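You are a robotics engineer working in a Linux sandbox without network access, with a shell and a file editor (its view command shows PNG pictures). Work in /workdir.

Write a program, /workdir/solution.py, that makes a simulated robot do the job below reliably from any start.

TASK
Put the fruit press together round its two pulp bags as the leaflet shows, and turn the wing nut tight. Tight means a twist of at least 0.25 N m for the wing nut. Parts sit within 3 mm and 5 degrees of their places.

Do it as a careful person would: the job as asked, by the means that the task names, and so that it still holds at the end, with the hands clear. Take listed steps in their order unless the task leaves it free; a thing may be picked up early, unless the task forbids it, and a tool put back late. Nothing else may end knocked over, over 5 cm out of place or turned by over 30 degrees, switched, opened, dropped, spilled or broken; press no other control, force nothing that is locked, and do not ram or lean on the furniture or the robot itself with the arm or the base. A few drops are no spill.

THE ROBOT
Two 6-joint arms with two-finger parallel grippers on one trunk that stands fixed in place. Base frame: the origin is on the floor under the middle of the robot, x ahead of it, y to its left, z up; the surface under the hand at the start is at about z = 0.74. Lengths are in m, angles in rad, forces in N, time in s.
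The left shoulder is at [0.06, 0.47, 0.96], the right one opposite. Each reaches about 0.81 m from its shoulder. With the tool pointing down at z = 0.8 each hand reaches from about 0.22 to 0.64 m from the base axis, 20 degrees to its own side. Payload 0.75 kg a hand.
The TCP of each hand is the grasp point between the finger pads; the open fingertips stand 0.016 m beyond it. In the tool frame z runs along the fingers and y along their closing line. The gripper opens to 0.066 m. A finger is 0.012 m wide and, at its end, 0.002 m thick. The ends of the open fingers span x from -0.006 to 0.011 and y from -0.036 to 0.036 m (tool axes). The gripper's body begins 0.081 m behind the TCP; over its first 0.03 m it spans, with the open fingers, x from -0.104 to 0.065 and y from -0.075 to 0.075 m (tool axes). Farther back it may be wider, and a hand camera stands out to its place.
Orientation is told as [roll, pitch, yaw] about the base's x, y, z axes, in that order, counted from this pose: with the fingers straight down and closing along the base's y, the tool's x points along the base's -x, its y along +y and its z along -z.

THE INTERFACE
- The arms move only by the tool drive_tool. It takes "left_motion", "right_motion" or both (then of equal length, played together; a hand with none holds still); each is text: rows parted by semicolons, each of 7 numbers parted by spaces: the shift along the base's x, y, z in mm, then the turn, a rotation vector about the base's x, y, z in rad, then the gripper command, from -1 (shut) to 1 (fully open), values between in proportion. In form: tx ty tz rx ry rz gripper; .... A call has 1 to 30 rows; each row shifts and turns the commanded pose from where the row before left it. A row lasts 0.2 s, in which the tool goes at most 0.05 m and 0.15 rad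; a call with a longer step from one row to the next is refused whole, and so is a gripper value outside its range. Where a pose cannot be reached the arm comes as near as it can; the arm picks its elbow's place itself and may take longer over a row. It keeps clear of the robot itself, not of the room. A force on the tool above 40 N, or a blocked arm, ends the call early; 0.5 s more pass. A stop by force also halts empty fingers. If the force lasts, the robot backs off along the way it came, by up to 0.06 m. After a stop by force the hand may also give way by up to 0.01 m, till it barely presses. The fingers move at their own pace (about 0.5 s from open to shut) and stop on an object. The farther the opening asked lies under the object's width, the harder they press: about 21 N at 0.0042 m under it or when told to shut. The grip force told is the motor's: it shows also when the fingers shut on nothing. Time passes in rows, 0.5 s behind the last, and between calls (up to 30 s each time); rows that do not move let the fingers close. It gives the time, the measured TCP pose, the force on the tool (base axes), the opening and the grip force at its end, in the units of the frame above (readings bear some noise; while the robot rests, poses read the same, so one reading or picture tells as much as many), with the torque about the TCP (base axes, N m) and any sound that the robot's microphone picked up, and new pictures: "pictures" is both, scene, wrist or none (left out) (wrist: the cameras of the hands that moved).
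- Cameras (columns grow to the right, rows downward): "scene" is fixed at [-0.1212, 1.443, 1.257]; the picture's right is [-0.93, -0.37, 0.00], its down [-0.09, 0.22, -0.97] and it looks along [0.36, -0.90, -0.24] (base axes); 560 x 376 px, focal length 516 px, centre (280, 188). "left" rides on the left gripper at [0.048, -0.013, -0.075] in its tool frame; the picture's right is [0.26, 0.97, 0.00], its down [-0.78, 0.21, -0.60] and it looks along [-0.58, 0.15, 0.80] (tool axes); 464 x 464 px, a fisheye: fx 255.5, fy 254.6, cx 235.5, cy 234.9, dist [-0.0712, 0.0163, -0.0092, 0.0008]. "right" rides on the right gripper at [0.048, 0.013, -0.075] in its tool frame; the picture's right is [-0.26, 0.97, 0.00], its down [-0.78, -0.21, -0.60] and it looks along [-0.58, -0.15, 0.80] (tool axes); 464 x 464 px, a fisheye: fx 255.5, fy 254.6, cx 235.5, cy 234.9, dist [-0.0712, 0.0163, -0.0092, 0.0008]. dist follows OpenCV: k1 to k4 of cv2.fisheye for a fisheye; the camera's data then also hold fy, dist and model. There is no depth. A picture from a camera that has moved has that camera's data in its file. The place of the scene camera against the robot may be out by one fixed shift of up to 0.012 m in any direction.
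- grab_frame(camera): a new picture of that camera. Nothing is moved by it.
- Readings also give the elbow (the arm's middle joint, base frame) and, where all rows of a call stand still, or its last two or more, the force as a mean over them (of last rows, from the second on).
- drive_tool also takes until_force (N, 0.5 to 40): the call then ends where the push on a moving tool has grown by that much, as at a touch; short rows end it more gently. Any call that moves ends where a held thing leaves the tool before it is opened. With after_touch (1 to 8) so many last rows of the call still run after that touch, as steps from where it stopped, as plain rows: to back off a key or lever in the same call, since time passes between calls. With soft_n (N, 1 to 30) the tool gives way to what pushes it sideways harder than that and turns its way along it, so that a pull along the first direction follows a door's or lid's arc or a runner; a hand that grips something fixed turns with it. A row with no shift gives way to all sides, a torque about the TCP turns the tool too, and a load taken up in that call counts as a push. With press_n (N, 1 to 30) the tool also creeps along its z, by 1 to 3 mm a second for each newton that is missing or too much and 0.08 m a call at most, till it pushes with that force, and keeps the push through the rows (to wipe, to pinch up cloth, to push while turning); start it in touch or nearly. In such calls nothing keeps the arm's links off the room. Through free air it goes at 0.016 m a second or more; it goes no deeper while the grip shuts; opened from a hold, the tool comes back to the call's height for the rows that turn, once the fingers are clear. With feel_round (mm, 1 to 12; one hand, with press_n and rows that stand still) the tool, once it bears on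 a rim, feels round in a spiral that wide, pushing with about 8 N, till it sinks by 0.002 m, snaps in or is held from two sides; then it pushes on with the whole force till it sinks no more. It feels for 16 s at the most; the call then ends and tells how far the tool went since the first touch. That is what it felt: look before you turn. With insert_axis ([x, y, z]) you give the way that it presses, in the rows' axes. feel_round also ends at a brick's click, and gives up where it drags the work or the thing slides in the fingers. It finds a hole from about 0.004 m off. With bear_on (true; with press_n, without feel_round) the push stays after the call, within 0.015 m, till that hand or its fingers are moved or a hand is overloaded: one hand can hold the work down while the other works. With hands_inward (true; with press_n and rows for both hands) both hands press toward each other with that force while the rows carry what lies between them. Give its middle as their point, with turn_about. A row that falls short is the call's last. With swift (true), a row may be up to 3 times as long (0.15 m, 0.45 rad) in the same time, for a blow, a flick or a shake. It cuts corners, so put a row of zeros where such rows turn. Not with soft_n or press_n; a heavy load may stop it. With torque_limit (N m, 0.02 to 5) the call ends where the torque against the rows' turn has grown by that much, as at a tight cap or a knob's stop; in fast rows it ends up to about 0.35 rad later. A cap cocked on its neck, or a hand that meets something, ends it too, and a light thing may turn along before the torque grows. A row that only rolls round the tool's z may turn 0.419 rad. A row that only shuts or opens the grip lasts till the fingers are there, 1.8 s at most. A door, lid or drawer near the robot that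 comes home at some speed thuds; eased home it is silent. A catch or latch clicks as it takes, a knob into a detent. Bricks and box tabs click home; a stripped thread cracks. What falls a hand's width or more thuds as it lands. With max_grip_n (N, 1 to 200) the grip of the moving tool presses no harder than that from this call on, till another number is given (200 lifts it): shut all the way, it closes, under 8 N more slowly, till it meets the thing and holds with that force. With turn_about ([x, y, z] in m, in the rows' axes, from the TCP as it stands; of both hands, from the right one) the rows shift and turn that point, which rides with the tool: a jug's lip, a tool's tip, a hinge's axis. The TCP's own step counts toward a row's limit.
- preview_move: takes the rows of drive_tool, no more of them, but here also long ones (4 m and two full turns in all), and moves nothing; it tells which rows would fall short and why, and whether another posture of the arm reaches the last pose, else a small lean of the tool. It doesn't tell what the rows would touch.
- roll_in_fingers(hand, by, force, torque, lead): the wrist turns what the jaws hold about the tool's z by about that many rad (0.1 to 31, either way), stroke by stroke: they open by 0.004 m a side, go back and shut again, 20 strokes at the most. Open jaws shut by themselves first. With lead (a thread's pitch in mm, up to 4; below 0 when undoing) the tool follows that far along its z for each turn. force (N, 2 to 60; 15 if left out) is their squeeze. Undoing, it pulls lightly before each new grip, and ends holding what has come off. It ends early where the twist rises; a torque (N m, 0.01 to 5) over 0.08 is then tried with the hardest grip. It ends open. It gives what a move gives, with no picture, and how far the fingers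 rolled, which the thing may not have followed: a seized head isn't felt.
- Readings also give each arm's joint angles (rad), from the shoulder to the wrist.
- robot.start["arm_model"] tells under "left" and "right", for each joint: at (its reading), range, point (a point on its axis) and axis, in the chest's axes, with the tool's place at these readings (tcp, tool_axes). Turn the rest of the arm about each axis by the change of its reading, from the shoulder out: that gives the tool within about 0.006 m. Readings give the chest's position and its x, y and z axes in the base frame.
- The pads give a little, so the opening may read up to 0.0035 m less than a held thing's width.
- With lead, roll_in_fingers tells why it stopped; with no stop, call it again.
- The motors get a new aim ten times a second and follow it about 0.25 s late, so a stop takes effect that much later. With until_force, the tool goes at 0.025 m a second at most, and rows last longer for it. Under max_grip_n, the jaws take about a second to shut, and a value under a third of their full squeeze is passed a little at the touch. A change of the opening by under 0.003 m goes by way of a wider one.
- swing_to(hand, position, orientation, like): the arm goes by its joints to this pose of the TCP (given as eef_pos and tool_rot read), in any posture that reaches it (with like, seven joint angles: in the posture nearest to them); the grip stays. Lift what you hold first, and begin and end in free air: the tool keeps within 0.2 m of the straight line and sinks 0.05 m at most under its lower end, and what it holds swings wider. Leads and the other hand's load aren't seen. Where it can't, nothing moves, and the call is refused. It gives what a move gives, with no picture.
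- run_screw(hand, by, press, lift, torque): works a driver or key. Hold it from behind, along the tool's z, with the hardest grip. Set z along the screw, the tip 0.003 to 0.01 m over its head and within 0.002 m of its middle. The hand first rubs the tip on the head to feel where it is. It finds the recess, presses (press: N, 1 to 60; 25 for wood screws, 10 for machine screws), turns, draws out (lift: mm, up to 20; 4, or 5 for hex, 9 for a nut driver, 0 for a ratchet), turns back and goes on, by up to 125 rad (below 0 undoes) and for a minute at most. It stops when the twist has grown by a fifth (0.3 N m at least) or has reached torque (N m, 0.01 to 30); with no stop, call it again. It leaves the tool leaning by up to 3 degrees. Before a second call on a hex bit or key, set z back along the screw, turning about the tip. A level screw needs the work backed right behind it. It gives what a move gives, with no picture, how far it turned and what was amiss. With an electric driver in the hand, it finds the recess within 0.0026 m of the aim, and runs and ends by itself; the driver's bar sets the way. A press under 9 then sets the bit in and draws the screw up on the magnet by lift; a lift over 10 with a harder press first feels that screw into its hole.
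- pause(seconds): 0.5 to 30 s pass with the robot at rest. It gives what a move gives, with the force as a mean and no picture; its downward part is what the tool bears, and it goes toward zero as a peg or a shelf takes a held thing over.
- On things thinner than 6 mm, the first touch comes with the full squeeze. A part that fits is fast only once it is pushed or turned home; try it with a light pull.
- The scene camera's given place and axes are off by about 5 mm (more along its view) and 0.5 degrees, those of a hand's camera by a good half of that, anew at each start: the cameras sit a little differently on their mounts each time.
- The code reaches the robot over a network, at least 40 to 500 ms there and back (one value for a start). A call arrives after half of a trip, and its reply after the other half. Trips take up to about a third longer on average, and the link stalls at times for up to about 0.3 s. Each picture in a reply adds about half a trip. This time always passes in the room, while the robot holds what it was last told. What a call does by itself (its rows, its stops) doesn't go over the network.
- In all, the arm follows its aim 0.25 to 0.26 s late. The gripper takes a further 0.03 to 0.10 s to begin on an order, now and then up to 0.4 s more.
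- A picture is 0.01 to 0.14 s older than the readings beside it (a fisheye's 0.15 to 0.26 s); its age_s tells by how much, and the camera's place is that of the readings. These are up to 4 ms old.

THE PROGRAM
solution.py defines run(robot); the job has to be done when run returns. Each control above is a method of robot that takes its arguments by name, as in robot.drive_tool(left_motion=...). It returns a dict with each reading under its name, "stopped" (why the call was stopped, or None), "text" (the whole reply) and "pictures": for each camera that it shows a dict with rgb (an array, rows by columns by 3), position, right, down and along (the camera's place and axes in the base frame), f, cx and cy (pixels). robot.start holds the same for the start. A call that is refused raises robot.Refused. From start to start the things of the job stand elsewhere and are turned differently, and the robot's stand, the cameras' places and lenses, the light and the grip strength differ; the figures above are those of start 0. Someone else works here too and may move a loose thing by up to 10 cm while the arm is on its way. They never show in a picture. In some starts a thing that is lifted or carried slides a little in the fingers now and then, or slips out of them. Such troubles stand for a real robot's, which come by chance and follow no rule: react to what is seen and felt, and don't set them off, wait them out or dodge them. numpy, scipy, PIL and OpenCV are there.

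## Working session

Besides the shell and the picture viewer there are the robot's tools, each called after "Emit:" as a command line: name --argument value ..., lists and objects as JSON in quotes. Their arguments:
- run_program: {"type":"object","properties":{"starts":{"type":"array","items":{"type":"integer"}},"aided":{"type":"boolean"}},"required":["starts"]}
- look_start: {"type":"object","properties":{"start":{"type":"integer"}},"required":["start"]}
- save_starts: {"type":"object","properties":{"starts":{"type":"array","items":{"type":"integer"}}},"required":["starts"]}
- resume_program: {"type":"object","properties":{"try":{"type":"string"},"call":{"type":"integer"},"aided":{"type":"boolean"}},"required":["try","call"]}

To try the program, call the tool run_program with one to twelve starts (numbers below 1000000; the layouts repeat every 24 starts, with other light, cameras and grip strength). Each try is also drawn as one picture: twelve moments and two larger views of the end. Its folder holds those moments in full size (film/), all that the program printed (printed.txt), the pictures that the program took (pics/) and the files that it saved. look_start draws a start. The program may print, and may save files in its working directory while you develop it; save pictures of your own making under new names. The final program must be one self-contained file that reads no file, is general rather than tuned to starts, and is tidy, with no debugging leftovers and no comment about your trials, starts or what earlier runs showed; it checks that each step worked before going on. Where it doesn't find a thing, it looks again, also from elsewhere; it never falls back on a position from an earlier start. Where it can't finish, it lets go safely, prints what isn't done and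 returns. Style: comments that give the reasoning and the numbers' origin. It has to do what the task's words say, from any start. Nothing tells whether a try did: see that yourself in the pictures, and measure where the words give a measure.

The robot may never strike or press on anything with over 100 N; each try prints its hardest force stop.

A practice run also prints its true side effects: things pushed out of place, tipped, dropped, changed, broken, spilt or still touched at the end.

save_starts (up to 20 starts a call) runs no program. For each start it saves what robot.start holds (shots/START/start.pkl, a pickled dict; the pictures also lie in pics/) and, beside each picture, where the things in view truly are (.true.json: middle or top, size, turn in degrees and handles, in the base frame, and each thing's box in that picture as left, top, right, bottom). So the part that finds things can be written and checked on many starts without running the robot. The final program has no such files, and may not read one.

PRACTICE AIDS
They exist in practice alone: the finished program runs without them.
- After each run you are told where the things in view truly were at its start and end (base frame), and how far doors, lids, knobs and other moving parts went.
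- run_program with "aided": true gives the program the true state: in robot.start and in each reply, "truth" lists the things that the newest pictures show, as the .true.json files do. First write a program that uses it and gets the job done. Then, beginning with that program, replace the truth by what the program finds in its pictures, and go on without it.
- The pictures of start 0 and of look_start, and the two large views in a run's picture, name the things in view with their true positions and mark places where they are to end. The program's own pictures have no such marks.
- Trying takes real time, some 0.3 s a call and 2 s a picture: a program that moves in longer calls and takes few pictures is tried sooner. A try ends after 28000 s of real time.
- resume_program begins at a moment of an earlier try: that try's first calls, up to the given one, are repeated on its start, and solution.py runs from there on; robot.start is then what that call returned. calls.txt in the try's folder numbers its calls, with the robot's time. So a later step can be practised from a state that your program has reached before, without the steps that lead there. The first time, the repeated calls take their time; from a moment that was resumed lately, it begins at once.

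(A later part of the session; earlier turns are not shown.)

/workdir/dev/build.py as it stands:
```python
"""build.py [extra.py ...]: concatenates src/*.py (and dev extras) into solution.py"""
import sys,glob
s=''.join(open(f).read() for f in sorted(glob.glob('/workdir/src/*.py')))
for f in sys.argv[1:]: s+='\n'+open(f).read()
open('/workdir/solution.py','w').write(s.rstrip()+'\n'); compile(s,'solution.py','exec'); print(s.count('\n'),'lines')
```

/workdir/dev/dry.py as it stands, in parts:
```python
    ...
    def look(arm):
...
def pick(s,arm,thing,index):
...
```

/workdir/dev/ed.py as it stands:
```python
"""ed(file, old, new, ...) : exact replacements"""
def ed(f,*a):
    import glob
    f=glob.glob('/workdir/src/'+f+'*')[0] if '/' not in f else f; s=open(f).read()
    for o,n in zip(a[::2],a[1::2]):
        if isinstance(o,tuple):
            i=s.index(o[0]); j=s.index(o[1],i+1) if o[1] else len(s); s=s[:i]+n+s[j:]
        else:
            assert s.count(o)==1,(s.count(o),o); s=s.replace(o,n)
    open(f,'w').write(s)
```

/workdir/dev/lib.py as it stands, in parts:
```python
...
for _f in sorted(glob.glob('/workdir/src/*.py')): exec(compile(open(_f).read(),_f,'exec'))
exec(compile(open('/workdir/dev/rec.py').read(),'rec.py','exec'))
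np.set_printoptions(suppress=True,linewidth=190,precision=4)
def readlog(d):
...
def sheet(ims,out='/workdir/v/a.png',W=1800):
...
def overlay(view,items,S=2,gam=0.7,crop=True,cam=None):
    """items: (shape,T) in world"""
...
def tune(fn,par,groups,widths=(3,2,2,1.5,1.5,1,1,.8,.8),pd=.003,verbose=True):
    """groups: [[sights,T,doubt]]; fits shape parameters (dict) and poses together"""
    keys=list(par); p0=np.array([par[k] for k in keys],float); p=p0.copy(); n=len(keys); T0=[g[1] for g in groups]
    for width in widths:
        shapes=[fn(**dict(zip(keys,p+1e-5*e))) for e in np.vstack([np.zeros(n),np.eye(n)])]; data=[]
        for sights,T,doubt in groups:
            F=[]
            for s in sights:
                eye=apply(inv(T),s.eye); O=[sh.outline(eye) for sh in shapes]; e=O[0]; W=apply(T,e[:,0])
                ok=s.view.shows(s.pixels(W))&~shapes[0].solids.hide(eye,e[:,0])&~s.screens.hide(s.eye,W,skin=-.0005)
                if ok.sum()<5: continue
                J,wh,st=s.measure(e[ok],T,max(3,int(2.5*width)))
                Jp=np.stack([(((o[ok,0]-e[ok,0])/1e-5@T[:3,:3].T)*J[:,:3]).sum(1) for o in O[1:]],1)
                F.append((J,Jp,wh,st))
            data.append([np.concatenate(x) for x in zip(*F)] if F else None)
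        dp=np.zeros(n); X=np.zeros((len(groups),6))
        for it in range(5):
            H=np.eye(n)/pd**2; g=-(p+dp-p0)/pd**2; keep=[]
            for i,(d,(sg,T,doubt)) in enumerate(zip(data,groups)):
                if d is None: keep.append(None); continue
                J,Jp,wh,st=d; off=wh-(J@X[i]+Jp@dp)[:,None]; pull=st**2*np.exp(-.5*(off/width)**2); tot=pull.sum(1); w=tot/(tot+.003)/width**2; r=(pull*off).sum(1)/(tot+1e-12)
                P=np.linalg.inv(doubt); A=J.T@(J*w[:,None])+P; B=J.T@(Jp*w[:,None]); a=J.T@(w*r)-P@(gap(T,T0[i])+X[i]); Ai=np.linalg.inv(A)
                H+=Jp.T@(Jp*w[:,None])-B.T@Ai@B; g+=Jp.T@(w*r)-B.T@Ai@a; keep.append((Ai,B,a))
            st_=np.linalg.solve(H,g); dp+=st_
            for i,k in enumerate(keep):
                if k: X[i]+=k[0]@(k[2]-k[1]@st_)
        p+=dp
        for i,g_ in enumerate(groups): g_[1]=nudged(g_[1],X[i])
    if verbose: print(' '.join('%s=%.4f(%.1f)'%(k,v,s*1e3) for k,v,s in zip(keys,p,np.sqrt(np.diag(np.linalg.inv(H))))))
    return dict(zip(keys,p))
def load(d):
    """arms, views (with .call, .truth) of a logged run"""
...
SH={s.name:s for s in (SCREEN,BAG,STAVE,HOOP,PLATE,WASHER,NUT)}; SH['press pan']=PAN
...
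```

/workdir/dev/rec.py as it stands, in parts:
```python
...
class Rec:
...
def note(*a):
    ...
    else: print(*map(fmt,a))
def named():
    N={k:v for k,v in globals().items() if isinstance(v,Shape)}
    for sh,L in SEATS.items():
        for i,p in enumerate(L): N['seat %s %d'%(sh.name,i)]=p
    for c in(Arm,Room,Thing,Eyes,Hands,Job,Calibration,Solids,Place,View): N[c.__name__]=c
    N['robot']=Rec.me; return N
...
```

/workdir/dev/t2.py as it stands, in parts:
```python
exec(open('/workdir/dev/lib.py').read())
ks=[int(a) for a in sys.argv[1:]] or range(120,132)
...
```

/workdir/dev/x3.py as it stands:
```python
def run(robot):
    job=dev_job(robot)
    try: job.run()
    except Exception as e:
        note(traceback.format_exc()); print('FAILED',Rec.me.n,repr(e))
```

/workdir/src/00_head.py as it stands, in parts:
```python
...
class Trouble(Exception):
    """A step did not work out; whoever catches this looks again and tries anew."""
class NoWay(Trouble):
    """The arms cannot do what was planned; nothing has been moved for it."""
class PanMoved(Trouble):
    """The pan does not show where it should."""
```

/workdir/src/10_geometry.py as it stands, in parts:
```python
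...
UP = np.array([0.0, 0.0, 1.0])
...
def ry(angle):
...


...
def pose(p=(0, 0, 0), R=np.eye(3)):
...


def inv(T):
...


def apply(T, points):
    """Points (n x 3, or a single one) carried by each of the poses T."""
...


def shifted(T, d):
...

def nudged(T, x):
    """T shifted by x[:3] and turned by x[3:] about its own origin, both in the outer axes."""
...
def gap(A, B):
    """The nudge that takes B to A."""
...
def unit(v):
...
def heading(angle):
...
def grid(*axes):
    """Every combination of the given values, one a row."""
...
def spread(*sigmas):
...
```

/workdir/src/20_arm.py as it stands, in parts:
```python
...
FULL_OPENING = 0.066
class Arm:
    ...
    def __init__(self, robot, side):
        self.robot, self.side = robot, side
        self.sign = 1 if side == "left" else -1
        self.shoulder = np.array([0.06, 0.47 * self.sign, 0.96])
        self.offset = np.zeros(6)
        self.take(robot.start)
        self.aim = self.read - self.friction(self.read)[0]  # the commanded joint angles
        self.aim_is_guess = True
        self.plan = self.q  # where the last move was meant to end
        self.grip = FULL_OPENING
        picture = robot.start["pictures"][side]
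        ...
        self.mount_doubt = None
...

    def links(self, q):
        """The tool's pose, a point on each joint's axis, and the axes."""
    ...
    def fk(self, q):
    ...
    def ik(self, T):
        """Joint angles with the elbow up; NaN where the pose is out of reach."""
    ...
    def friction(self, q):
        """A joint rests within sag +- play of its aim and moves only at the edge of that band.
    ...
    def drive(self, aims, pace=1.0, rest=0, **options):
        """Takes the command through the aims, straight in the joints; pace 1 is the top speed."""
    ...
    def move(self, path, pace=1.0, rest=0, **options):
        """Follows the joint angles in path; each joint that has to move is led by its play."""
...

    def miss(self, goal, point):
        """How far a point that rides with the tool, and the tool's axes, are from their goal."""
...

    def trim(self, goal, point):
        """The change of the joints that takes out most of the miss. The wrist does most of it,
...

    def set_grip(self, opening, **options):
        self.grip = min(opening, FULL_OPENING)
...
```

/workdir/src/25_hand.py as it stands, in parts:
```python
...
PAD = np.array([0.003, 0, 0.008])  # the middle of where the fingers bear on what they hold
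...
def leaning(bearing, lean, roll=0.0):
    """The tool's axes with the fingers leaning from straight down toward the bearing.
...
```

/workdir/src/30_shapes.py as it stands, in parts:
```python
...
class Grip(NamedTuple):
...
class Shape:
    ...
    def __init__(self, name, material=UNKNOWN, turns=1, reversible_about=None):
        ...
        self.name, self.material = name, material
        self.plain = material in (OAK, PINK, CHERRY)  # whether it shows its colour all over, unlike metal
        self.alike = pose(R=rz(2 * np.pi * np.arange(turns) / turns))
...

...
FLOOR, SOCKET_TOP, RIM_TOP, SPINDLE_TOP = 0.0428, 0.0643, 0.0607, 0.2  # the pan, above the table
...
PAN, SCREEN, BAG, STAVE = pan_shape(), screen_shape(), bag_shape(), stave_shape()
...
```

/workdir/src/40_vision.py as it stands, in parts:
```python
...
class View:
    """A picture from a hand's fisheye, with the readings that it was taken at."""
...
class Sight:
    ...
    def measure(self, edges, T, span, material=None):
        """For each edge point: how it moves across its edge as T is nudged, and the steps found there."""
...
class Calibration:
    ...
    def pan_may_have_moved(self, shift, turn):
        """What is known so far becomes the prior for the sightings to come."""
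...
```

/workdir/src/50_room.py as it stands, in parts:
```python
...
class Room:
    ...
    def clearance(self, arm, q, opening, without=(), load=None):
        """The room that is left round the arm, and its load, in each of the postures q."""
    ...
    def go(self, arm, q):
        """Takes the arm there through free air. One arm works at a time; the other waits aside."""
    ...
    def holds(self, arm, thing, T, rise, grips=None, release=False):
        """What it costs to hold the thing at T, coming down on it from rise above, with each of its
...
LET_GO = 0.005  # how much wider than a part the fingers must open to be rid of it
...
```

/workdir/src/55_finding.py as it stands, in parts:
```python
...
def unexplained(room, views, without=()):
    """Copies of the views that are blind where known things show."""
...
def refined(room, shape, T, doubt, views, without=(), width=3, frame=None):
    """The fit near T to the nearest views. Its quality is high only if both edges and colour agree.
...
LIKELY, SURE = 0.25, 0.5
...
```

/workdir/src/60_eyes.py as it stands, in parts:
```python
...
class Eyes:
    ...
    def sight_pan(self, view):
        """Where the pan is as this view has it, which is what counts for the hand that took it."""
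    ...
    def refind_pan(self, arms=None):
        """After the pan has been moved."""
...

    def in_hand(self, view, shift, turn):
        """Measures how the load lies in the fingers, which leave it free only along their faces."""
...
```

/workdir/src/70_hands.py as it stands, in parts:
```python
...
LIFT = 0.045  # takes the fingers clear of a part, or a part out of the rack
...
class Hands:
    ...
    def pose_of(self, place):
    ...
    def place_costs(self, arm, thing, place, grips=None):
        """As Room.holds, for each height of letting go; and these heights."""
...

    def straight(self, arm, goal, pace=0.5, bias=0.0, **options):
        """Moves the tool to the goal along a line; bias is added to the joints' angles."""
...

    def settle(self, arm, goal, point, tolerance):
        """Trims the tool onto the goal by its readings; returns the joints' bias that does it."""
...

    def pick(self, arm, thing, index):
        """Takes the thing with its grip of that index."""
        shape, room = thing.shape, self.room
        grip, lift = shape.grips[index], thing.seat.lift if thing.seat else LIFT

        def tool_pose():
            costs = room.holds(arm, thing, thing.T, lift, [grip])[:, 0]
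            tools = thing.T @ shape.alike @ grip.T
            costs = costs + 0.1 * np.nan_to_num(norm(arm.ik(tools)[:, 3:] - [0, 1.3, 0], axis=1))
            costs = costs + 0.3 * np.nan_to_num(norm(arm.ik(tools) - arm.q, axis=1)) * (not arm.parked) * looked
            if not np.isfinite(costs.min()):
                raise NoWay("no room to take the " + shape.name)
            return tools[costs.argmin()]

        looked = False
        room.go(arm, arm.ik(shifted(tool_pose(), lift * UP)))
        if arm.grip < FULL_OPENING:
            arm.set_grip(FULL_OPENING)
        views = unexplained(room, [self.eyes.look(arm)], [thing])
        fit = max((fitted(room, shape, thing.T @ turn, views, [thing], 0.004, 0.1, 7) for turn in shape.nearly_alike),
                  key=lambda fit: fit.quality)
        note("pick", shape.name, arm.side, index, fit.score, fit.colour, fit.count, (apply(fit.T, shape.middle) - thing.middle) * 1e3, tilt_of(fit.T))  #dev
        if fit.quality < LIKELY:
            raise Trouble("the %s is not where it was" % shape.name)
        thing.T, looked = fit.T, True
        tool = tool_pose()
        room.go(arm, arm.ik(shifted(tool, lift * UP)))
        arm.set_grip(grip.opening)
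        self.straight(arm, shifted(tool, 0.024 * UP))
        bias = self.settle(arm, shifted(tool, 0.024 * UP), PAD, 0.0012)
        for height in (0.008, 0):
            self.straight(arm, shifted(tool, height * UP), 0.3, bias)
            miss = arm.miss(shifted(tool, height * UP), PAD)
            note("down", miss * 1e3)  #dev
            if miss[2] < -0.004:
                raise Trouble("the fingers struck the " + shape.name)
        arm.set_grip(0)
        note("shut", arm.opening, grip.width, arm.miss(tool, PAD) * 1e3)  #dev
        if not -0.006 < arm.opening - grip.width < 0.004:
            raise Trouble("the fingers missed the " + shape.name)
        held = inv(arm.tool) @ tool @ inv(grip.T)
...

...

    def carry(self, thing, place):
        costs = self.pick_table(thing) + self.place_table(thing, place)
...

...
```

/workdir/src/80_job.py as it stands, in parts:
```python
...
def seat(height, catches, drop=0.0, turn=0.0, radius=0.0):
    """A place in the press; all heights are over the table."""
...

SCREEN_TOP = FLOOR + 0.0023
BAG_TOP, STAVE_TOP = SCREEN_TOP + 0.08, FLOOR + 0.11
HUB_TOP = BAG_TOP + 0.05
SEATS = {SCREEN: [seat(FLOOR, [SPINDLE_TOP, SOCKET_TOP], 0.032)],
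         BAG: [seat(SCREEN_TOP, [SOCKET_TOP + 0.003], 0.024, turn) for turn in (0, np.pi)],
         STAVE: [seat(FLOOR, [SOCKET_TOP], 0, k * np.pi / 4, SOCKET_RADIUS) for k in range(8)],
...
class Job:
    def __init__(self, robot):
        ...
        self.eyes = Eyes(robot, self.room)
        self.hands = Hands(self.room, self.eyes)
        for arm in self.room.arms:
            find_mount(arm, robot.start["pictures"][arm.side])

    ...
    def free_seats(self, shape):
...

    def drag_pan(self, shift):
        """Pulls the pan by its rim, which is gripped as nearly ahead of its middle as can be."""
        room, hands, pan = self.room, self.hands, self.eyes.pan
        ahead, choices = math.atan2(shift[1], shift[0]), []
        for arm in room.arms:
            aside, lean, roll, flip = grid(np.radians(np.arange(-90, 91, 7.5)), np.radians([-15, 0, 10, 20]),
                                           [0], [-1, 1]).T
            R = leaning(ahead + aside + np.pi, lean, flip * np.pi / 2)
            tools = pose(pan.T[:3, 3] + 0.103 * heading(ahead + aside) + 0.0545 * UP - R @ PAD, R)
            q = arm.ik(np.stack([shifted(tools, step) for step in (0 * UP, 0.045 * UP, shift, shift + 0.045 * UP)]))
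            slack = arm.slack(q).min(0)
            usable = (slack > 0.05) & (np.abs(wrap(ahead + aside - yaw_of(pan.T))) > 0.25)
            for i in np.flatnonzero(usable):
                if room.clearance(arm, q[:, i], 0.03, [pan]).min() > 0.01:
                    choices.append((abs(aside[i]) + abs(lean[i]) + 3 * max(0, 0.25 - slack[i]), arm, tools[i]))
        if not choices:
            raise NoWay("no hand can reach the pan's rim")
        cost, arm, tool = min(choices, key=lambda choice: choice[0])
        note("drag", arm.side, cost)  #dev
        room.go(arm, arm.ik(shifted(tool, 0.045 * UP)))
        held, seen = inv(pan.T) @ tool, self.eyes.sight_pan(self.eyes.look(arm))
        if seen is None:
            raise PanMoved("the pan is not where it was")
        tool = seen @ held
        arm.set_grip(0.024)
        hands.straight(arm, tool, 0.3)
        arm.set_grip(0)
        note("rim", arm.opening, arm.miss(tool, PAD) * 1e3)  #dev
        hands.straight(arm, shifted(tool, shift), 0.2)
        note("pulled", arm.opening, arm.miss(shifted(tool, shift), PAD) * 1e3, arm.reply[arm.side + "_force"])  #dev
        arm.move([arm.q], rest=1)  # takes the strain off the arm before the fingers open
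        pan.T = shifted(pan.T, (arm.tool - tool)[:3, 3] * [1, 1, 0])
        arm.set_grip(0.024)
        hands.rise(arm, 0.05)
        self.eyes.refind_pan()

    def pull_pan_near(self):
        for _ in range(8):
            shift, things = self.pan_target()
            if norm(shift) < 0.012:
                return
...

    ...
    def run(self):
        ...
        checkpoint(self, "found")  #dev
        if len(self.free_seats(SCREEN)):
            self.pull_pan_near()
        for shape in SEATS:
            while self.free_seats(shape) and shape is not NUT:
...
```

View /workdir/v/a.png

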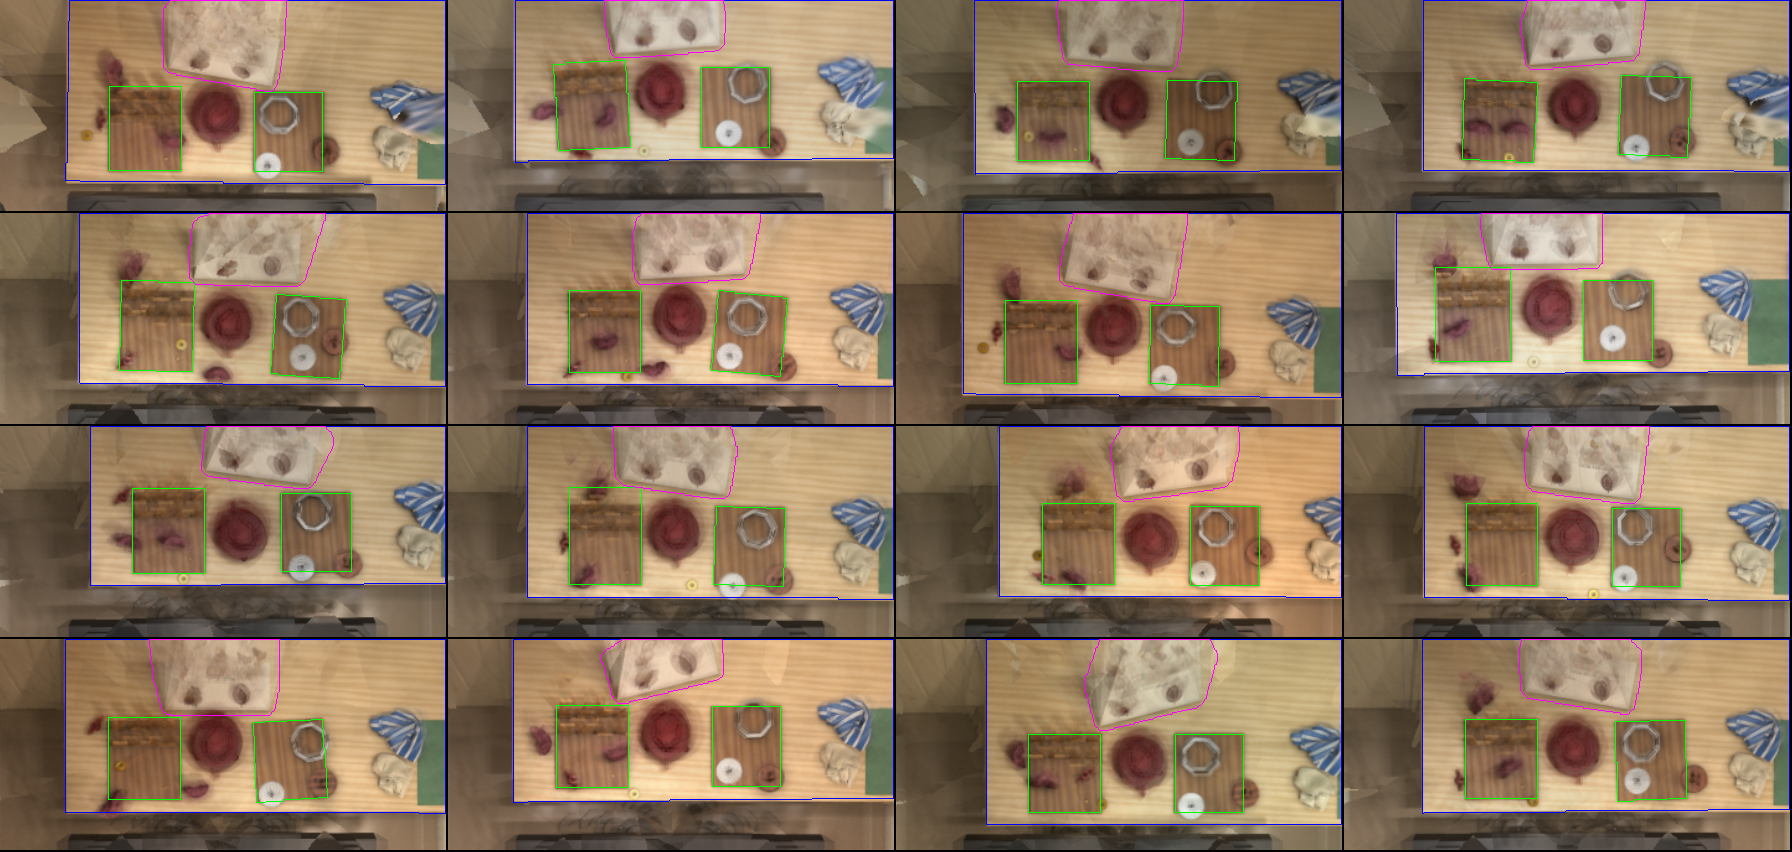

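```bash
cd /workdir; python - <<'E'
exec(open('dev/ed.py').read())
ed('20',('''    def miss(self''','''    def miss(self'''),'''    def slide(self, shift, pace=0.4, rest=1):
        """Shifts the tool along a line, as far as the arm reaches."""
        shares = np.linspace(0, 1, 2 + int(norm(shift) / 0.015))[1:]
        path = self.ik(shifted(self.fk(self.plan), np.outer(shares, shift)))
        self.move(path[np.cumprod(self.slack(path) > -0.05) > 0], pace, rest)

    def relax(self):
        """Takes the strain off the joints, which friction then holds where they are."""
        self.plan = self.q
        self.drive([self.read - self.friction(self.read)[0]], rest=1)

    def feel(self, force=4):
        """Lets the robot feel for the way in below, and follow it down till the load sinks no more."""
        self.drive([], rest=1, press_n=force, feel_round=5, insert_axis=[0, 0, -1])
        self.lose_aim()

    def lose_aim(self):
        self.aim, self.aim_is_guess, self.plan = self.read - self.friction(self.read)[0], True, self.q

''',
'''                self.aim = self.read - self.friction(self.read)[0]
                self.aim_is_guess, self.plan = True, self.q
''','''                self.lose_aim()
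''',
'''        self.aim = self.read - self.friction(self.read)[0]  # the commanded joint angles
        self.aim_is_guess = True
        self.plan = self.q  # where the last move was meant to end
''','''        self.aim = self.plan = None  # the commanded joint angles, and where the last move was meant to end
        self.lose_aim()
''',
('''    def trim(self''','''    def set_grip'''),'''    def settle(self, goal, point, tolerance=0.0012):
        """Trims the tool onto the goal by its readings. The wrist does most of it, having the least
        play. Each trim leaves some of the miss, because every move ends about 0.8 mm off by chance."""
        for gain in (0.85, 0.6, 0.5, 0.5):
            miss = self.miss(goal, point)
            note("miss", miss * 1e3)  #dev
            if norm(miss[:2]) < tolerance and abs(miss[2]) < 0.0025 and norm(miss[3:]) < 0.02:
                break
            tool, centres, axes = self.links(self.q)
            J = np.hstack([np.cross(axes, apply(tool, point) - centres), axes]).T
            freedom = spread(0.002, 0.003, 0.003, 0.008, 0.008, 0.008)
            leeway = spread(0.0003, 0.0003, 0.0005, 0.01, 0.01, 0.004)
            self.move([self.plan + gain * freedom @ J.T @ np.linalg.solve(J @ freedom @ J.T + leeway, miss)], rest=1)

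    def approach(self, goal, point, tolerance=0.0012):
        """A short, straight move through free air, which ends trimmed."""
        start = self.fk(self.plan)
        way = gap(goal, self.tool)
        count = 1 + int(max(norm(way[:3]) / 0.015, norm(way[3:]) / 0.1))
        path = self.ik(nudged(start, np.outer(np.arange(1, count + 1) / count, way)))
        if np.isnan(path).any():
            raise NoWay("the %s arm cannot reach that far" % self.side)
        self.move(path, 0.4, rest=1)
        self.settle(goal, point, tolerance)

''')
ed('60',('    def in_hand(',None),'''    def in_hand(self, view, play=1.0):
        """Measures how the load lies in the fingers. They leave it free along their faces, where it
        may have slid; a part that is held far from its middle also prises them apart a little."""
        thing, held = view.arm.load
        tool, shape = view.arm.tool, thing.shape
        pad, sag = tool @ pose(PAD), 0.006 + 1.5 * abs(apply(held, shape.middle)[1])

        def fit_from(T, shift, turn):
            return refined(self.room, shape, T, spread(shift, 0.0003, shift, sag, turn, 0.006), [view], [thing], 6, pad)

        best = first = fit_from(tool @ held, 0.0007 * play, 0.015 * play)
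        for sink, turn in grid((0, 0.005, 0.01), np.linspace(-0.45, 0.45, 7)):
            fit = fit_from(shifted(pad @ pose(R=ry(turn)) @ inv(pad) @ first.T, -sink * UP), 0.002, 0.06)
            if fit.quality > max(best.quality, first.quality + 0.08):
                best = fit
        note("held", first.quality, best.quality, best.score, best.count, gap(inv(tool) @ best.T, held) * 1e3)  #dev
        shot("held", view, [(shape, best.T)])  #dev
        if best.quality > 0.2:
            view.arm.load, thing.T = (thing, inv(tool) @ best.T), best.T

    def check_seat(self, arm, thing):
        view = self.look(arm)
        pan = self.sight_pan(view)
        fit = refined(self.room, thing.shape, thing.T, spread([0.002] * 3, [0.03] * 3), [view], [thing], 5)
        note("check", fit.quality, fit.score, fit.count, gap(fit.T, (self.pan.T if pan is None else pan) @ thing.in_pan) * 1e3)  #dev
        shot("check", view, [(thing.shape, fit.T)])  #dev


''')
ed('70',('    def straight(','    def carry('),'''    def pick(self, arm, thing, index):
        """Takes the thing with its grip of that index."""
        shape, room = thing.shape, self.room
        grip, lift = shape.grips[index], thing.seat.lift if thing.seat else LIFT
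        costs = room.holds(arm, thing, thing.T, lift, [grip])[:, 0]
        q = arm.ik(thing.T @ shape.alike @ grip.T)
        held = inv(shape.alike[np.argmin(costs + 0.1 * np.nan_to_num(norm(q[:, 3:] - [0, 1.3, 0], axis=1)))] @ grip.T)
        room.go(arm, arm.ik(shifted(thing.T @ inv(held), lift * UP)))
        if arm.grip < FULL_OPENING:
            arm.set_grip(FULL_OPENING)
        # One view cannot tell the distance well, so the part's height is taken as known.
        views, doubt = unexplained(room, [self.eyes.look(arm)], [thing]), spread(0.003, 0.003, 0.0004, 0.01, 0.01, 0.05)
        fit = refined(room, shape, thing.T, doubt, views, [thing], 7)
        note("pick", shape.name, arm.side, index, fit.quality, fit.score, fit.count, gap(fit.T, thing.T) * 1e3)  #dev
        shot("pick", views[0], [(shape, fit.T)])  #dev
        if fit.quality < LIKELY:
            raise Trouble("the %s is not where it was" % shape.name)
        thing.T = fit.T
        tool = thing.T @ inv(held)
        arm.set_grip(grip.opening)
        arm.approach(shifted(tool, 0.024 * UP), PAD)
        for height in (0.008, 0):
            arm.slide((arm.miss(tool, PAD)[2] + height) * UP, 0.3)
            note("down", arm.miss(shifted(tool, height * UP), PAD) * 1e3)  #dev
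            if arm.miss(tool, PAD)[2] + height < -0.0045:
                raise Trouble("the fingers struck the " + shape.name)
        arm.set_grip(0)
        note("shut", arm.opening, grip.width, arm.miss(tool, PAD) * 1e3)  #dev
        if not -0.006 < arm.opening - grip.width < 0.004:
            raise Trouble("the fingers missed the " + shape.name)
        held = inv(arm.tool) @ tool @ inv(grip.T)
        held[1, 3] = inv(grip.T)[1, 3]  # the fingers have centred it
        arm.load, thing.seat = (thing, held), None
        arm.slide(lift * UP, rest=2)
        self.eyes.in_hand(self.eyes.look(arm), play=2)

    def hover(self, arm, place):
        """Holds the load just above its place, as the hand's camera sees both. Returns the load's
        goal, its attitude there, and from how high it has to be let go."""
        thing, shape, eyes = arm.load[0], arm.load[0].shape, self.eyes
        top = max((*place.catches, 0.004))
        for _ in range(3):
            held = arm.load[1]
            costs, drops = self.place_costs(arm, thing, place, [Grip(inv(held), arm.opening + 0.002, 0, 0)])
            if not np.isfinite(costs.min()):
                raise NoWay("no room to put the %s down" % shape.name)
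            costs += 0.02 * np.nan_to_num(norm(arm.ik(self.pose_of(place) @ shape.alike @ inv(held)) - arm.q, axis=1))[:, None]
            drop, attitude, _ = np.unravel_index(costs.argmin(), costs.shape)
            goal = self.pose_of(place) @ shape.alike[attitude]
            note("put", shape.name, arm.side, place.in_press, costs.min(), drops[drop])  #dev
            self.room.go(arm, arm.ik(shifted(goal, (top + 0.016) * UP) @ inv(held)))
            view = eyes.look(arm)
            eyes.in_hand(view)
            if place.in_press:
                pan = eyes.sight_pan(view)
                if pan is None:
                    raise PanMoved("the pan is not where it was")
                goal = pan @ place.T @ shape.alike[attitude]
            if norm(gap(arm.load[1], held)[3:]) < 0.06:
                break
        return goal, shape.alike[attitude], drops[drop]

    def lower(self, arm, place, goal, drop):
        """Lowers the load in short steps, so that it is not forced if it catches on a rim; then the
        hand feels for the way in. Tells whether the load came down to the drop."""
        tool = goal @ inv(arm.load[1])
        point = apply(inv(tool), self.pose_of(place)[:3, 3])
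        top, bottom = max((*place.catches, 0.004)), drop or -0.0015
        stops = [catch - depth for catch in place.catches for depth in (0.006, 0.013)]
        stops = sorted([bottom] + [stop for stop in (*stops, *np.arange(bottom + 0.008, top - 0.02, 0.025))
                                   if stop > bottom + 0.003], reverse=True)

        def height():
            return -arm.miss(tool, point)[2]

        arm.approach(shifted(tool, (top + 0.005) * UP), point, 0.001)
        for stop in stops:
            if height() > stop + 0.003:
                arm.slide((stop - height()) * UP, 0.25)
                note("down", stop, arm.miss(shifted(tool, stop * UP), point) * 1e3, arm.reply[arm.side + "_force"])  #dev
            caught = height()
            if caught > max(stop, 0) + 0.0035:
                if not place.catches:
                    return caught < 0.012  # on the edge of a board
                arm.slide((caught - stop + 0.003) * UP, 0.25)
                arm.feel()
                note("felt", arm.miss(tool, point) * 1e3)  #dev
                if height() > max(caught - 0.003, drop + 0.0035):
                    return False
        return height() < drop + 0.0035

    def let_go(self, arm, lift):
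        """Opens as far as there is room, and draws the fingers off upward."""
        thing, _ = arm.load
        arm.relax()
        openings = np.minimum(arm.opening + 0.002 + np.array([LET_GO, 0.008, 0.012]), FULL_OPENING)
        room = self.room.clearance(arm, np.array([arm.q] * 3), openings, [thing])
        arm.load = None
        arm.set_grip(openings[np.argmax(np.minimum(room, 0.002) + 0.1 * openings)])
        arm.slide(lift * UP)

    def put(self, arm, place):
        """Lowers the load onto its place and lets go."""
        thing, _ = arm.load
        for _ in range(4):
            goal, attitude, drop = self.hover(arm, place)
            if self.lower(arm, place, goal, drop):
                break
            arm.relax()
            arm.slide((goal[2, 3] + place.lift - (arm.tool @ arm.load[1])[2, 3]) * UP)
        else:
            raise Trouble("the %s does not go into its place" % thing.shape.name)
        thing.T = goal
        self.let_go(arm, max(LIFT, place.lift - drop))
        if place.in_press:
            thing.seat, thing.in_pan = place, place.T @ attitude
            self.eyes.calibration.pan_may_have_moved(0.001, 0.005)
            self.eyes.check_seat(arm, thing)

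''')
ed('80','SCREEN_TOP = FLOOR + 0.0023','SCREEN_TOP = 0.048','SEATS = {SCREEN: [seat(FLOOR, ','SEATS = {SCREEN: [seat(SCREEN_TOP - 0.003, ',
'SEAT_DUMMY' if 0 else '[SOCKET_TOP + 0.003], 0.024','[SCREEN_TOP + 0.019], 0.024',
('    def drag_pan','    def pull_pan_near'),'''    def drag_pan(self, shift):
        """Pulls the pan by its rim, which is gripped as nearly ahead of its middle as can be,
        with the fingertips just above the spout."""
        room, pan = self.room, self.eyes.pan
        ahead, choices = math.atan2(shift[1], shift[0]), []
        aside, lean, flip = grid(np.radians(np.arange(-60, 61, 5)), np.radians([-15, 0, 10, 20]), [-1, 1]).T
        R = leaning(ahead + aside + np.pi, lean, flip * np.pi / 2)
        tools = pose(pan.T[:3, 3] + 0.103 * heading(ahead + aside) + 0.0575 * UP - R @ PAD, R)
        for arm in room.arms:
            q = arm.ik(np.stack([shifted(tools, step) for step in (0 * UP, LIFT * UP, shift + 0.04 * unit(shift),
                                                                   shift + LIFT * UP)]))
            slack = arm.slack(q).min(0)
            for i in np.flatnonzero(slack > 0.05):
                if room.clearance(arm, q[:, i], 0.024, [pan]).min() > 0.005:
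                    choices.append((2 * abs(aside[i]) + abs(lean[i]) + 3 * max(0, 0.25 - slack[i]), arm, tools[i]))
        if not choices:
            raise NoWay("no hand can reach the pan's rim")
        cost, arm, tool = min(choices, key=lambda choice: choice[0])
        note("drag", arm.side, cost)  #dev
        room.go(arm, arm.ik(shifted(tool, LIFT * UP)))
        held, seen = inv(pan.T) @ tool, self.eyes.sight_pan(self.eyes.look(arm))
        if seen is None:
            raise PanMoved("the pan is not where it was")
        tool = seen @ held
        arm.set_grip(0.024)
        arm.approach(shifted(tool, 0.02 * UP), PAD, 0.002)
        arm.slide(arm.miss(tool, PAD)[2] * UP, 0.3)
        arm.set_grip(0)
        note("rim", arm.opening, arm.miss(tool, PAD) * 1e3)  #dev
        # The arm stretches by about 35 mm before the pan slides; further pulls make that up.
        for pull in range(3):
            short = arm.miss(shifted(tool, shift), PAD)[:3] * [1, 1, 0]
            note("pull", arm.opening, arm.miss(shifted(tool, shift), PAD) * 1e3, arm.reply[arm.side + "_force"])  #dev
            if short @ unit(shift) < 0.005 or pull and arm.miss(arm.fk(arm.plan), PAD)[:3] @ unit(shift) > 0.055:
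                break
            arm.slide(short * (1 if pull == 0 else min(1, 0.035 / norm(short))), 0.2)
        note("pulled", arm.opening, arm.miss(shifted(tool, shift), PAD) * 1e3, arm.reply[arm.side + "_force"])  #dev
        arm.relax()
        pan.T = shifted(pan.T, (arm.tool - tool)[:3, 3] * [1, 1, 0])
        arm.set_grip(0.024)
        arm.slide(0.05 * UP)
        self.eyes.refind_pan()

''',
'''        if len(self.free_seats(SCREEN)):
            self.pull_pan_near()
''','''        if not self.pan_is_near:
            self.pull_pan_near()
            self.pan_is_near = True
''','''        self.hands = Hands(self.room, self.eyes)
''','''        self.hands = Hands(self.room, self.eyes)
        self.pan_is_near = False
''')
ed('/workdir/dev/rec.py','def named():','''def shot(tag,view,items):
    s=Rec.me
    if isinstance(s,Rec):
        with open('shots.pkl','ab') as f: pickle.dump((s.n,tag,view.arm.side,view.camera,view.arm.mount,view.opening,[(sh.name,T) for sh,T in items]),f)
def named():''')
ed('/workdir/dev/lib.py',"J,wh,st=s.measure(e[ok],T,max(3,int(2.5*width)))","J,wh,st=s.measure(e[ok],T,max(3,int(2.5*width)),shapes[0].plain and shapes[0].material)")
E
cat >> dev/lib.py <<'E'
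def shots(d,sel=lambda n,tag,name:True):
    """(call, tag, view, camera, items) for the fits that a run noted"""
    L=readlog(d); w=open(f'/workdir/runs/{d}/notes.txt').read().split(); first=int(w[0]) if w[1]=='resumed' else 0
    f=open(f'/workdir/runs/{d}/shots.pkl','rb'); S=dict(SH,pan=PAN); out=[]
    class A: pass
    while True:
        try: n,tag,side,cam,mount,op,items=pickle.load(f)
        except EOFError: return out
        if sel(n,tag,items[0][0]):
            a=A(); a.read=None; a.opening=op; a.mount=mount; a.side=side; k=n-first
            while side not in (L[k][2].get('pictures') or {}): k-=1
            v=View(a,L[k][2]['pictures'][side]); out.append((n,tag,v,cam,[(S[s],T) for s,T in items]))
E
cat > dev/shots.py <<'E'
"""shots.py run scale (call numbers | tag | name)..."""
exec(open('/workdir/dev/lib.py').read())
d,S,*keys=sys.argv[1:]; ims=[]
nums=[k for k in keys if k.isdigit()]; words=[k for k in keys if not k.isdigit()]
for n,tag,v,cam,items in shots(d,lambda n,tag,name:(not nums or str(n) in nums) and all(w in tag+name for w in words))[:24]:
    im=overlay(v,items,float(S),cam=cam); cv2.putText(im,'%d %s'%(n,tag),(2,12),0,.45,(255,255,0)); ims.append(im)
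sheet(ims)
E
python dev/build.py dev/rec.py dev/x3.py; python dev/t2.py 2>&1 | tail -15
```

```text
1884 lines
120 tave(3s) 0.53 0.50[!11mm 3d] 0.47 0.42[!11mm 4d] 0.40 0.31 0.27 MISS  bag(2s) 0.58 0.41 late(1s) 0.80 reen(1s) 0.90 hoop(1s) 0.58  nut(0s) 0.58 sher(1s) 0.76
121 tave(3s) 0.66 0.65 0.59 0.55 0.54 0.51 0.42 0.34  bag(1s) 0.64 0.57 late(1s) 0.78 reen(1s) 0.88 hoop(1s) 0.82  nut(1s) 0.68[!4mm 2d] sher(1s) 0.72
122 tave(3s) 0.55[!5mm 5d] 0.51 0.51 0.45[!4mm 7d] 0.44 0.42 0.31 MISS  bag(2s) 0.60 0.44 late(1s) 0.64 reen(1s) 0.91 hoop(1s) 0.76  nut(0s) 0.78 sher(1s) 0.68
123 tave(3s) 0.55 0.54 0.54 0.53 0.48 0.47 0.42 0.42  bag(2s) 0.56 MISS late(1s) 0.79 reen(1s) 0.84 hoop(1s) 0.55  nut(1s) 0.76 sher(2s) 0.49[!1mm 9d]
124 tave(3s) 0.60 0.56[!9mm 2d] 0.54 0.54 0.48 0.45 0.43 0.42[!5mm 1d]  bag(2s) 0.59 0.48 late(1s) 0.78 reen(1s) 0.92 hoop(1s) 0.64  nut(1s) 0.68 sher(1s) 0.71
125 tave(4s) 0.60 0.59 0.57 0.53 0.49 0.43 0.43 0.39  bag(3s) 0.41 MISS late(1s) 0.76 reen(1s) 0.92 hoop(1s) 0.60  nut(1s) 0.83 sher(1s) 0.88
126 tave(3s) 0.58 0.57 0.50 0.45 0.44 0.43 0.42 0.35  bag(2s) 0.62 0.36[!8mm 1d] late(1s) 0.67 reen(0s) 0.84 hoop(1s) 0.77  nut(0s) 0.53 sher(1s) 0.62
127 tave(3s) 0.61 0.60 0.58 0.58 0.53 0.52 0.47 0.45[!4mm 3d]  bag(1s) 0.57 0.52 late(1s) 0.81 reen(1s) 0.88 hoop(1s) 0.74  nut(0s) 0.78 sher(1s) 0.94
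128 tave(3s) 0.62 0.61 0.61 0.57 0.53 0.53 0.51 0.43  bag(2s) 0.55 0.42 late(1s) 0.68 reen(1s) 0.90 hoop(1s) 0.59  nut(0s) 0.76 sher(1s) 0.90
129 tave(3s) 0.50 0.49 0.48[!4mm 2d] 0.42[!14mm 4d] 0.39 0.38[!4mm 6d] 0.37 0.36  bag(2s) 0.53 0.39 late(1s) 0.81 reen(0s) 0.92 hoop(1s) 0.66  nut(0s) 0.70 sher(1s) 0.65[!2mm 8d]
130 tave(3s) 0.59 0.49 0.42 0.39 0.39 0.35 0.31 MISS  bag(2s) 0.49 MISS late(1s) 0.67 reen(1s) 0.86 hoop(1s) 0.87  nut(0s) 0.63 sher(1s) 0.76
131 tave(3s) 0.51 0.48 0.41[!3mm 3d] 0.36 0.35 0.35[!3mm 2d] 0.27 MISS  bag(2s) 0.50 0.37[!7mm 1d] late(1s) 0.72 reen(1s) 0.87 hoop(1s) 0.70  nut(1s) 0.60 sher(1s) 0.68Traceback (most recent call last):
  File "<stdin>", line 2, in <module>
  File "<string>", line 7, in ed
ValueError: substring not found
```

```bash
cd /workdir; cat dev/ed.py dev/t2.py; ls -t /tmp/bash_jobs.*/ | head -3; ls /tmp/bash_jobs.*/$(ls -t /tmp/bash_jobs.*/ | sed -n 2p)
```

```text
"""ed(file, old, new, ...) : exact replacements"""
def ed(f,*a):
    import glob
    f=glob.glob('/workdir/src/'+f+'*')[0] if '/' not in f else f; s=open(f).read()
    for o,n in zip(a[::2],a[1::2]):
        if isinstance(o,tuple):
            i=s.index(o[0]); j=s.index(o[1],i+1) if o[1] else len(s); s=s[:i]+n+s[j:]
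        else:
            assert s.count(o)==1,(s.count(o),o); s=s.replace(o,n)
    open(f,'w').write(s)
exec(open('/workdir/dev/lib.py').read())
ks=[int(a) for a in sys.argv[1:]] or range(120,132)
for k in ks:
    arms,V,things=labelled(k); room=Room(arms); t=time.time()
    for a in arms: a.table_tint=table_tint([v for v in V if v.arm is a])
    chart_ground(room,V); room.things=[things[0]]; out=str(k)
    for sh,n in((STAVE,8),(BAG,2),(PLATE,1),(SCREEN,1),(HOOP,1),(NUT,1),(WASHER,1)):
        t=time.time(); F=search(room,sh,V,WORK_AREA,n); out+=' %s(%.0fs)'%(sh.name[-4:],time.time()-t)
        for f in F:
            e=min((norm(apply(f.T,sh.middle)-th.middle),min(norm(gap(f.T@A,th.T)[3:]) for A in sh.alike)) for th in things if th.shape is sh)
            out+=' %.2f'%f.quality+('' if e[0]<.003 and e[1]<.14 else '[!%.0fmm %.0fd]'%(e[0]*1e3,e[1]/DEG))
            room.things.append(Thing(sh,f.T))
        out+=' MISS'*(n-len(F))
    print(out,flush=True)
091b25255d71
091b25255d71
```

```bash
cd /workdir; sed -i 's/j=s.index(o\[1\],i+1) if o\[1\] else len(s)/j=s.index(o[1],i+(o[0]!=o[1])) if o[1] else len(s)/' dev/ed.py; ls -la /tmp/bash_jobs.*/*/ | head -20; sed -i 's/self.plain = material in (OAK, PINK, CHERRY)/self.plain = material in (OAK, PINK, CHERRY) and not __import__("os").environ.get("NOGATE")/' src/30_shapes.py; NOGATE=1 python dev/t2.py | cut -c1-130; sed -i 's/ and not __import__("os").environ.get("NOGATE")//' src/30_shapes.py
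```

```text
total 16
drwx------ 2 agent agent 4096 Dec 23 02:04 .
drwx------ 3 agent agent 4096 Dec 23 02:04 ..
-rw-r--r-- 1 agent agent    5 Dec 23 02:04 pid
-rw-r--r-- 1 agent agent    0 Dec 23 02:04 stderr
-rw-r--r-- 1 agent agent    0 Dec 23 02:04 stdout
-rw-r--r-- 1 agent agent  312 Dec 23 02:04 waiter
120 tave(3s) 0.57 0.51 0.50[!11mm 3d] 0.49[!10mm 4d] 0.41 0.36 0.27 MISS  bag(2s) 0.64 0.47 late(1s) 0.80 reen(1s) 0.90 hoop(1s) 0
121 tave(3s) 0.68 0.66 0.61 0.57 0.56 0.53 0.44 0.35  bag(1s) 0.68 0.60 late(1s) 0.77 reen(0s) 0.88 hoop(1s) 0.82  nut(0s) 0.68[!4
122 tave(3s) 0.59[!5mm 5d] 0.55 0.46 0.41[!4mm 7d] 0.28 0.26[!53mm 88d] 0.25[!8mm 11d] MISS  bag(2s) 0.64 0.49 late(1s) 0.67 reen(
123 tave(3s) 0.59 0.59 0.58 0.56 0.49 0.48 0.47 0.44  bag(2s) 0.61 0.29[!28mm 171d] late(1s) 0.75 reen(0s) 0.82 hoop(1s) 0.56  nut
124 tave(2s) 0.64 0.56[!9mm 3d] 0.54 0.51 0.49 0.43[!4mm 2d] 0.40 MISS  bag(1s) 0.64 0.55 late(1s) 0.78 reen(0s) 0.94 hoop(1s) 0.5
125 tave(3s) 0.65 0.61 0.60 0.54 0.53 0.47 0.43 0.42  bag(2s) 0.44 0.44 late(1s) 0.79 reen(0s) 0.93 hoop(1s) 0.69  nut(0s) 0.83 sh
126 tave(2s) 0.62 0.62 0.56 0.53 0.47 0.46 0.46 0.34  bag(2s) 0.66 0.41[!10mm 1d] late(1s) 0.71 reen(0s) 0.85 hoop(1s) 0.72  nut(0
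127 tave(2s) 0.64 0.63 0.61 0.60 0.58 0.53 0.53[!3mm 3d] 0.51  bag(1s) 0.60 0.54 late(1s) 0.83 reen(0s) 0.88 hoop(1s) 0.74  nut(0s
128 tave(3s) 0.64 0.63 0.62 0.62 0.59 0.53 0.52 0.48  bag(2s) 0.62 0.46 late(1s) 0.70 reen(1s) 0.89 hoop(1s) 0.65  nut(0s) 0.77 sh
129 tave(3s) 0.52 0.51[!4mm 2d] 0.49 0.44 0.44 0.43[!12mm 3d] 0.41[!4mm 6d] 0.39  bag(2s) 0.58 0.46 late(1s) 0.81 reen(1s) 0.92 ho
130 tave(3s) 0.61 0.53 0.47 0.44 0.41 0.38 0.33 0.27  bag(1s) 0.63 0.55 late(1s) 0.69 reen(1s) 0.85 hoop(1s) 0.87  nut(0s) 0.63 sh
131 tave(2s) 0.57 0.53 0.45 0.41 0.36 MISS MISS MISS  bag(2s) 0.58 0.42[!7mm 1d] late(1s) 0.71 reen(0s) 0.86 hoop(1s) 0.70  nut(0s
```

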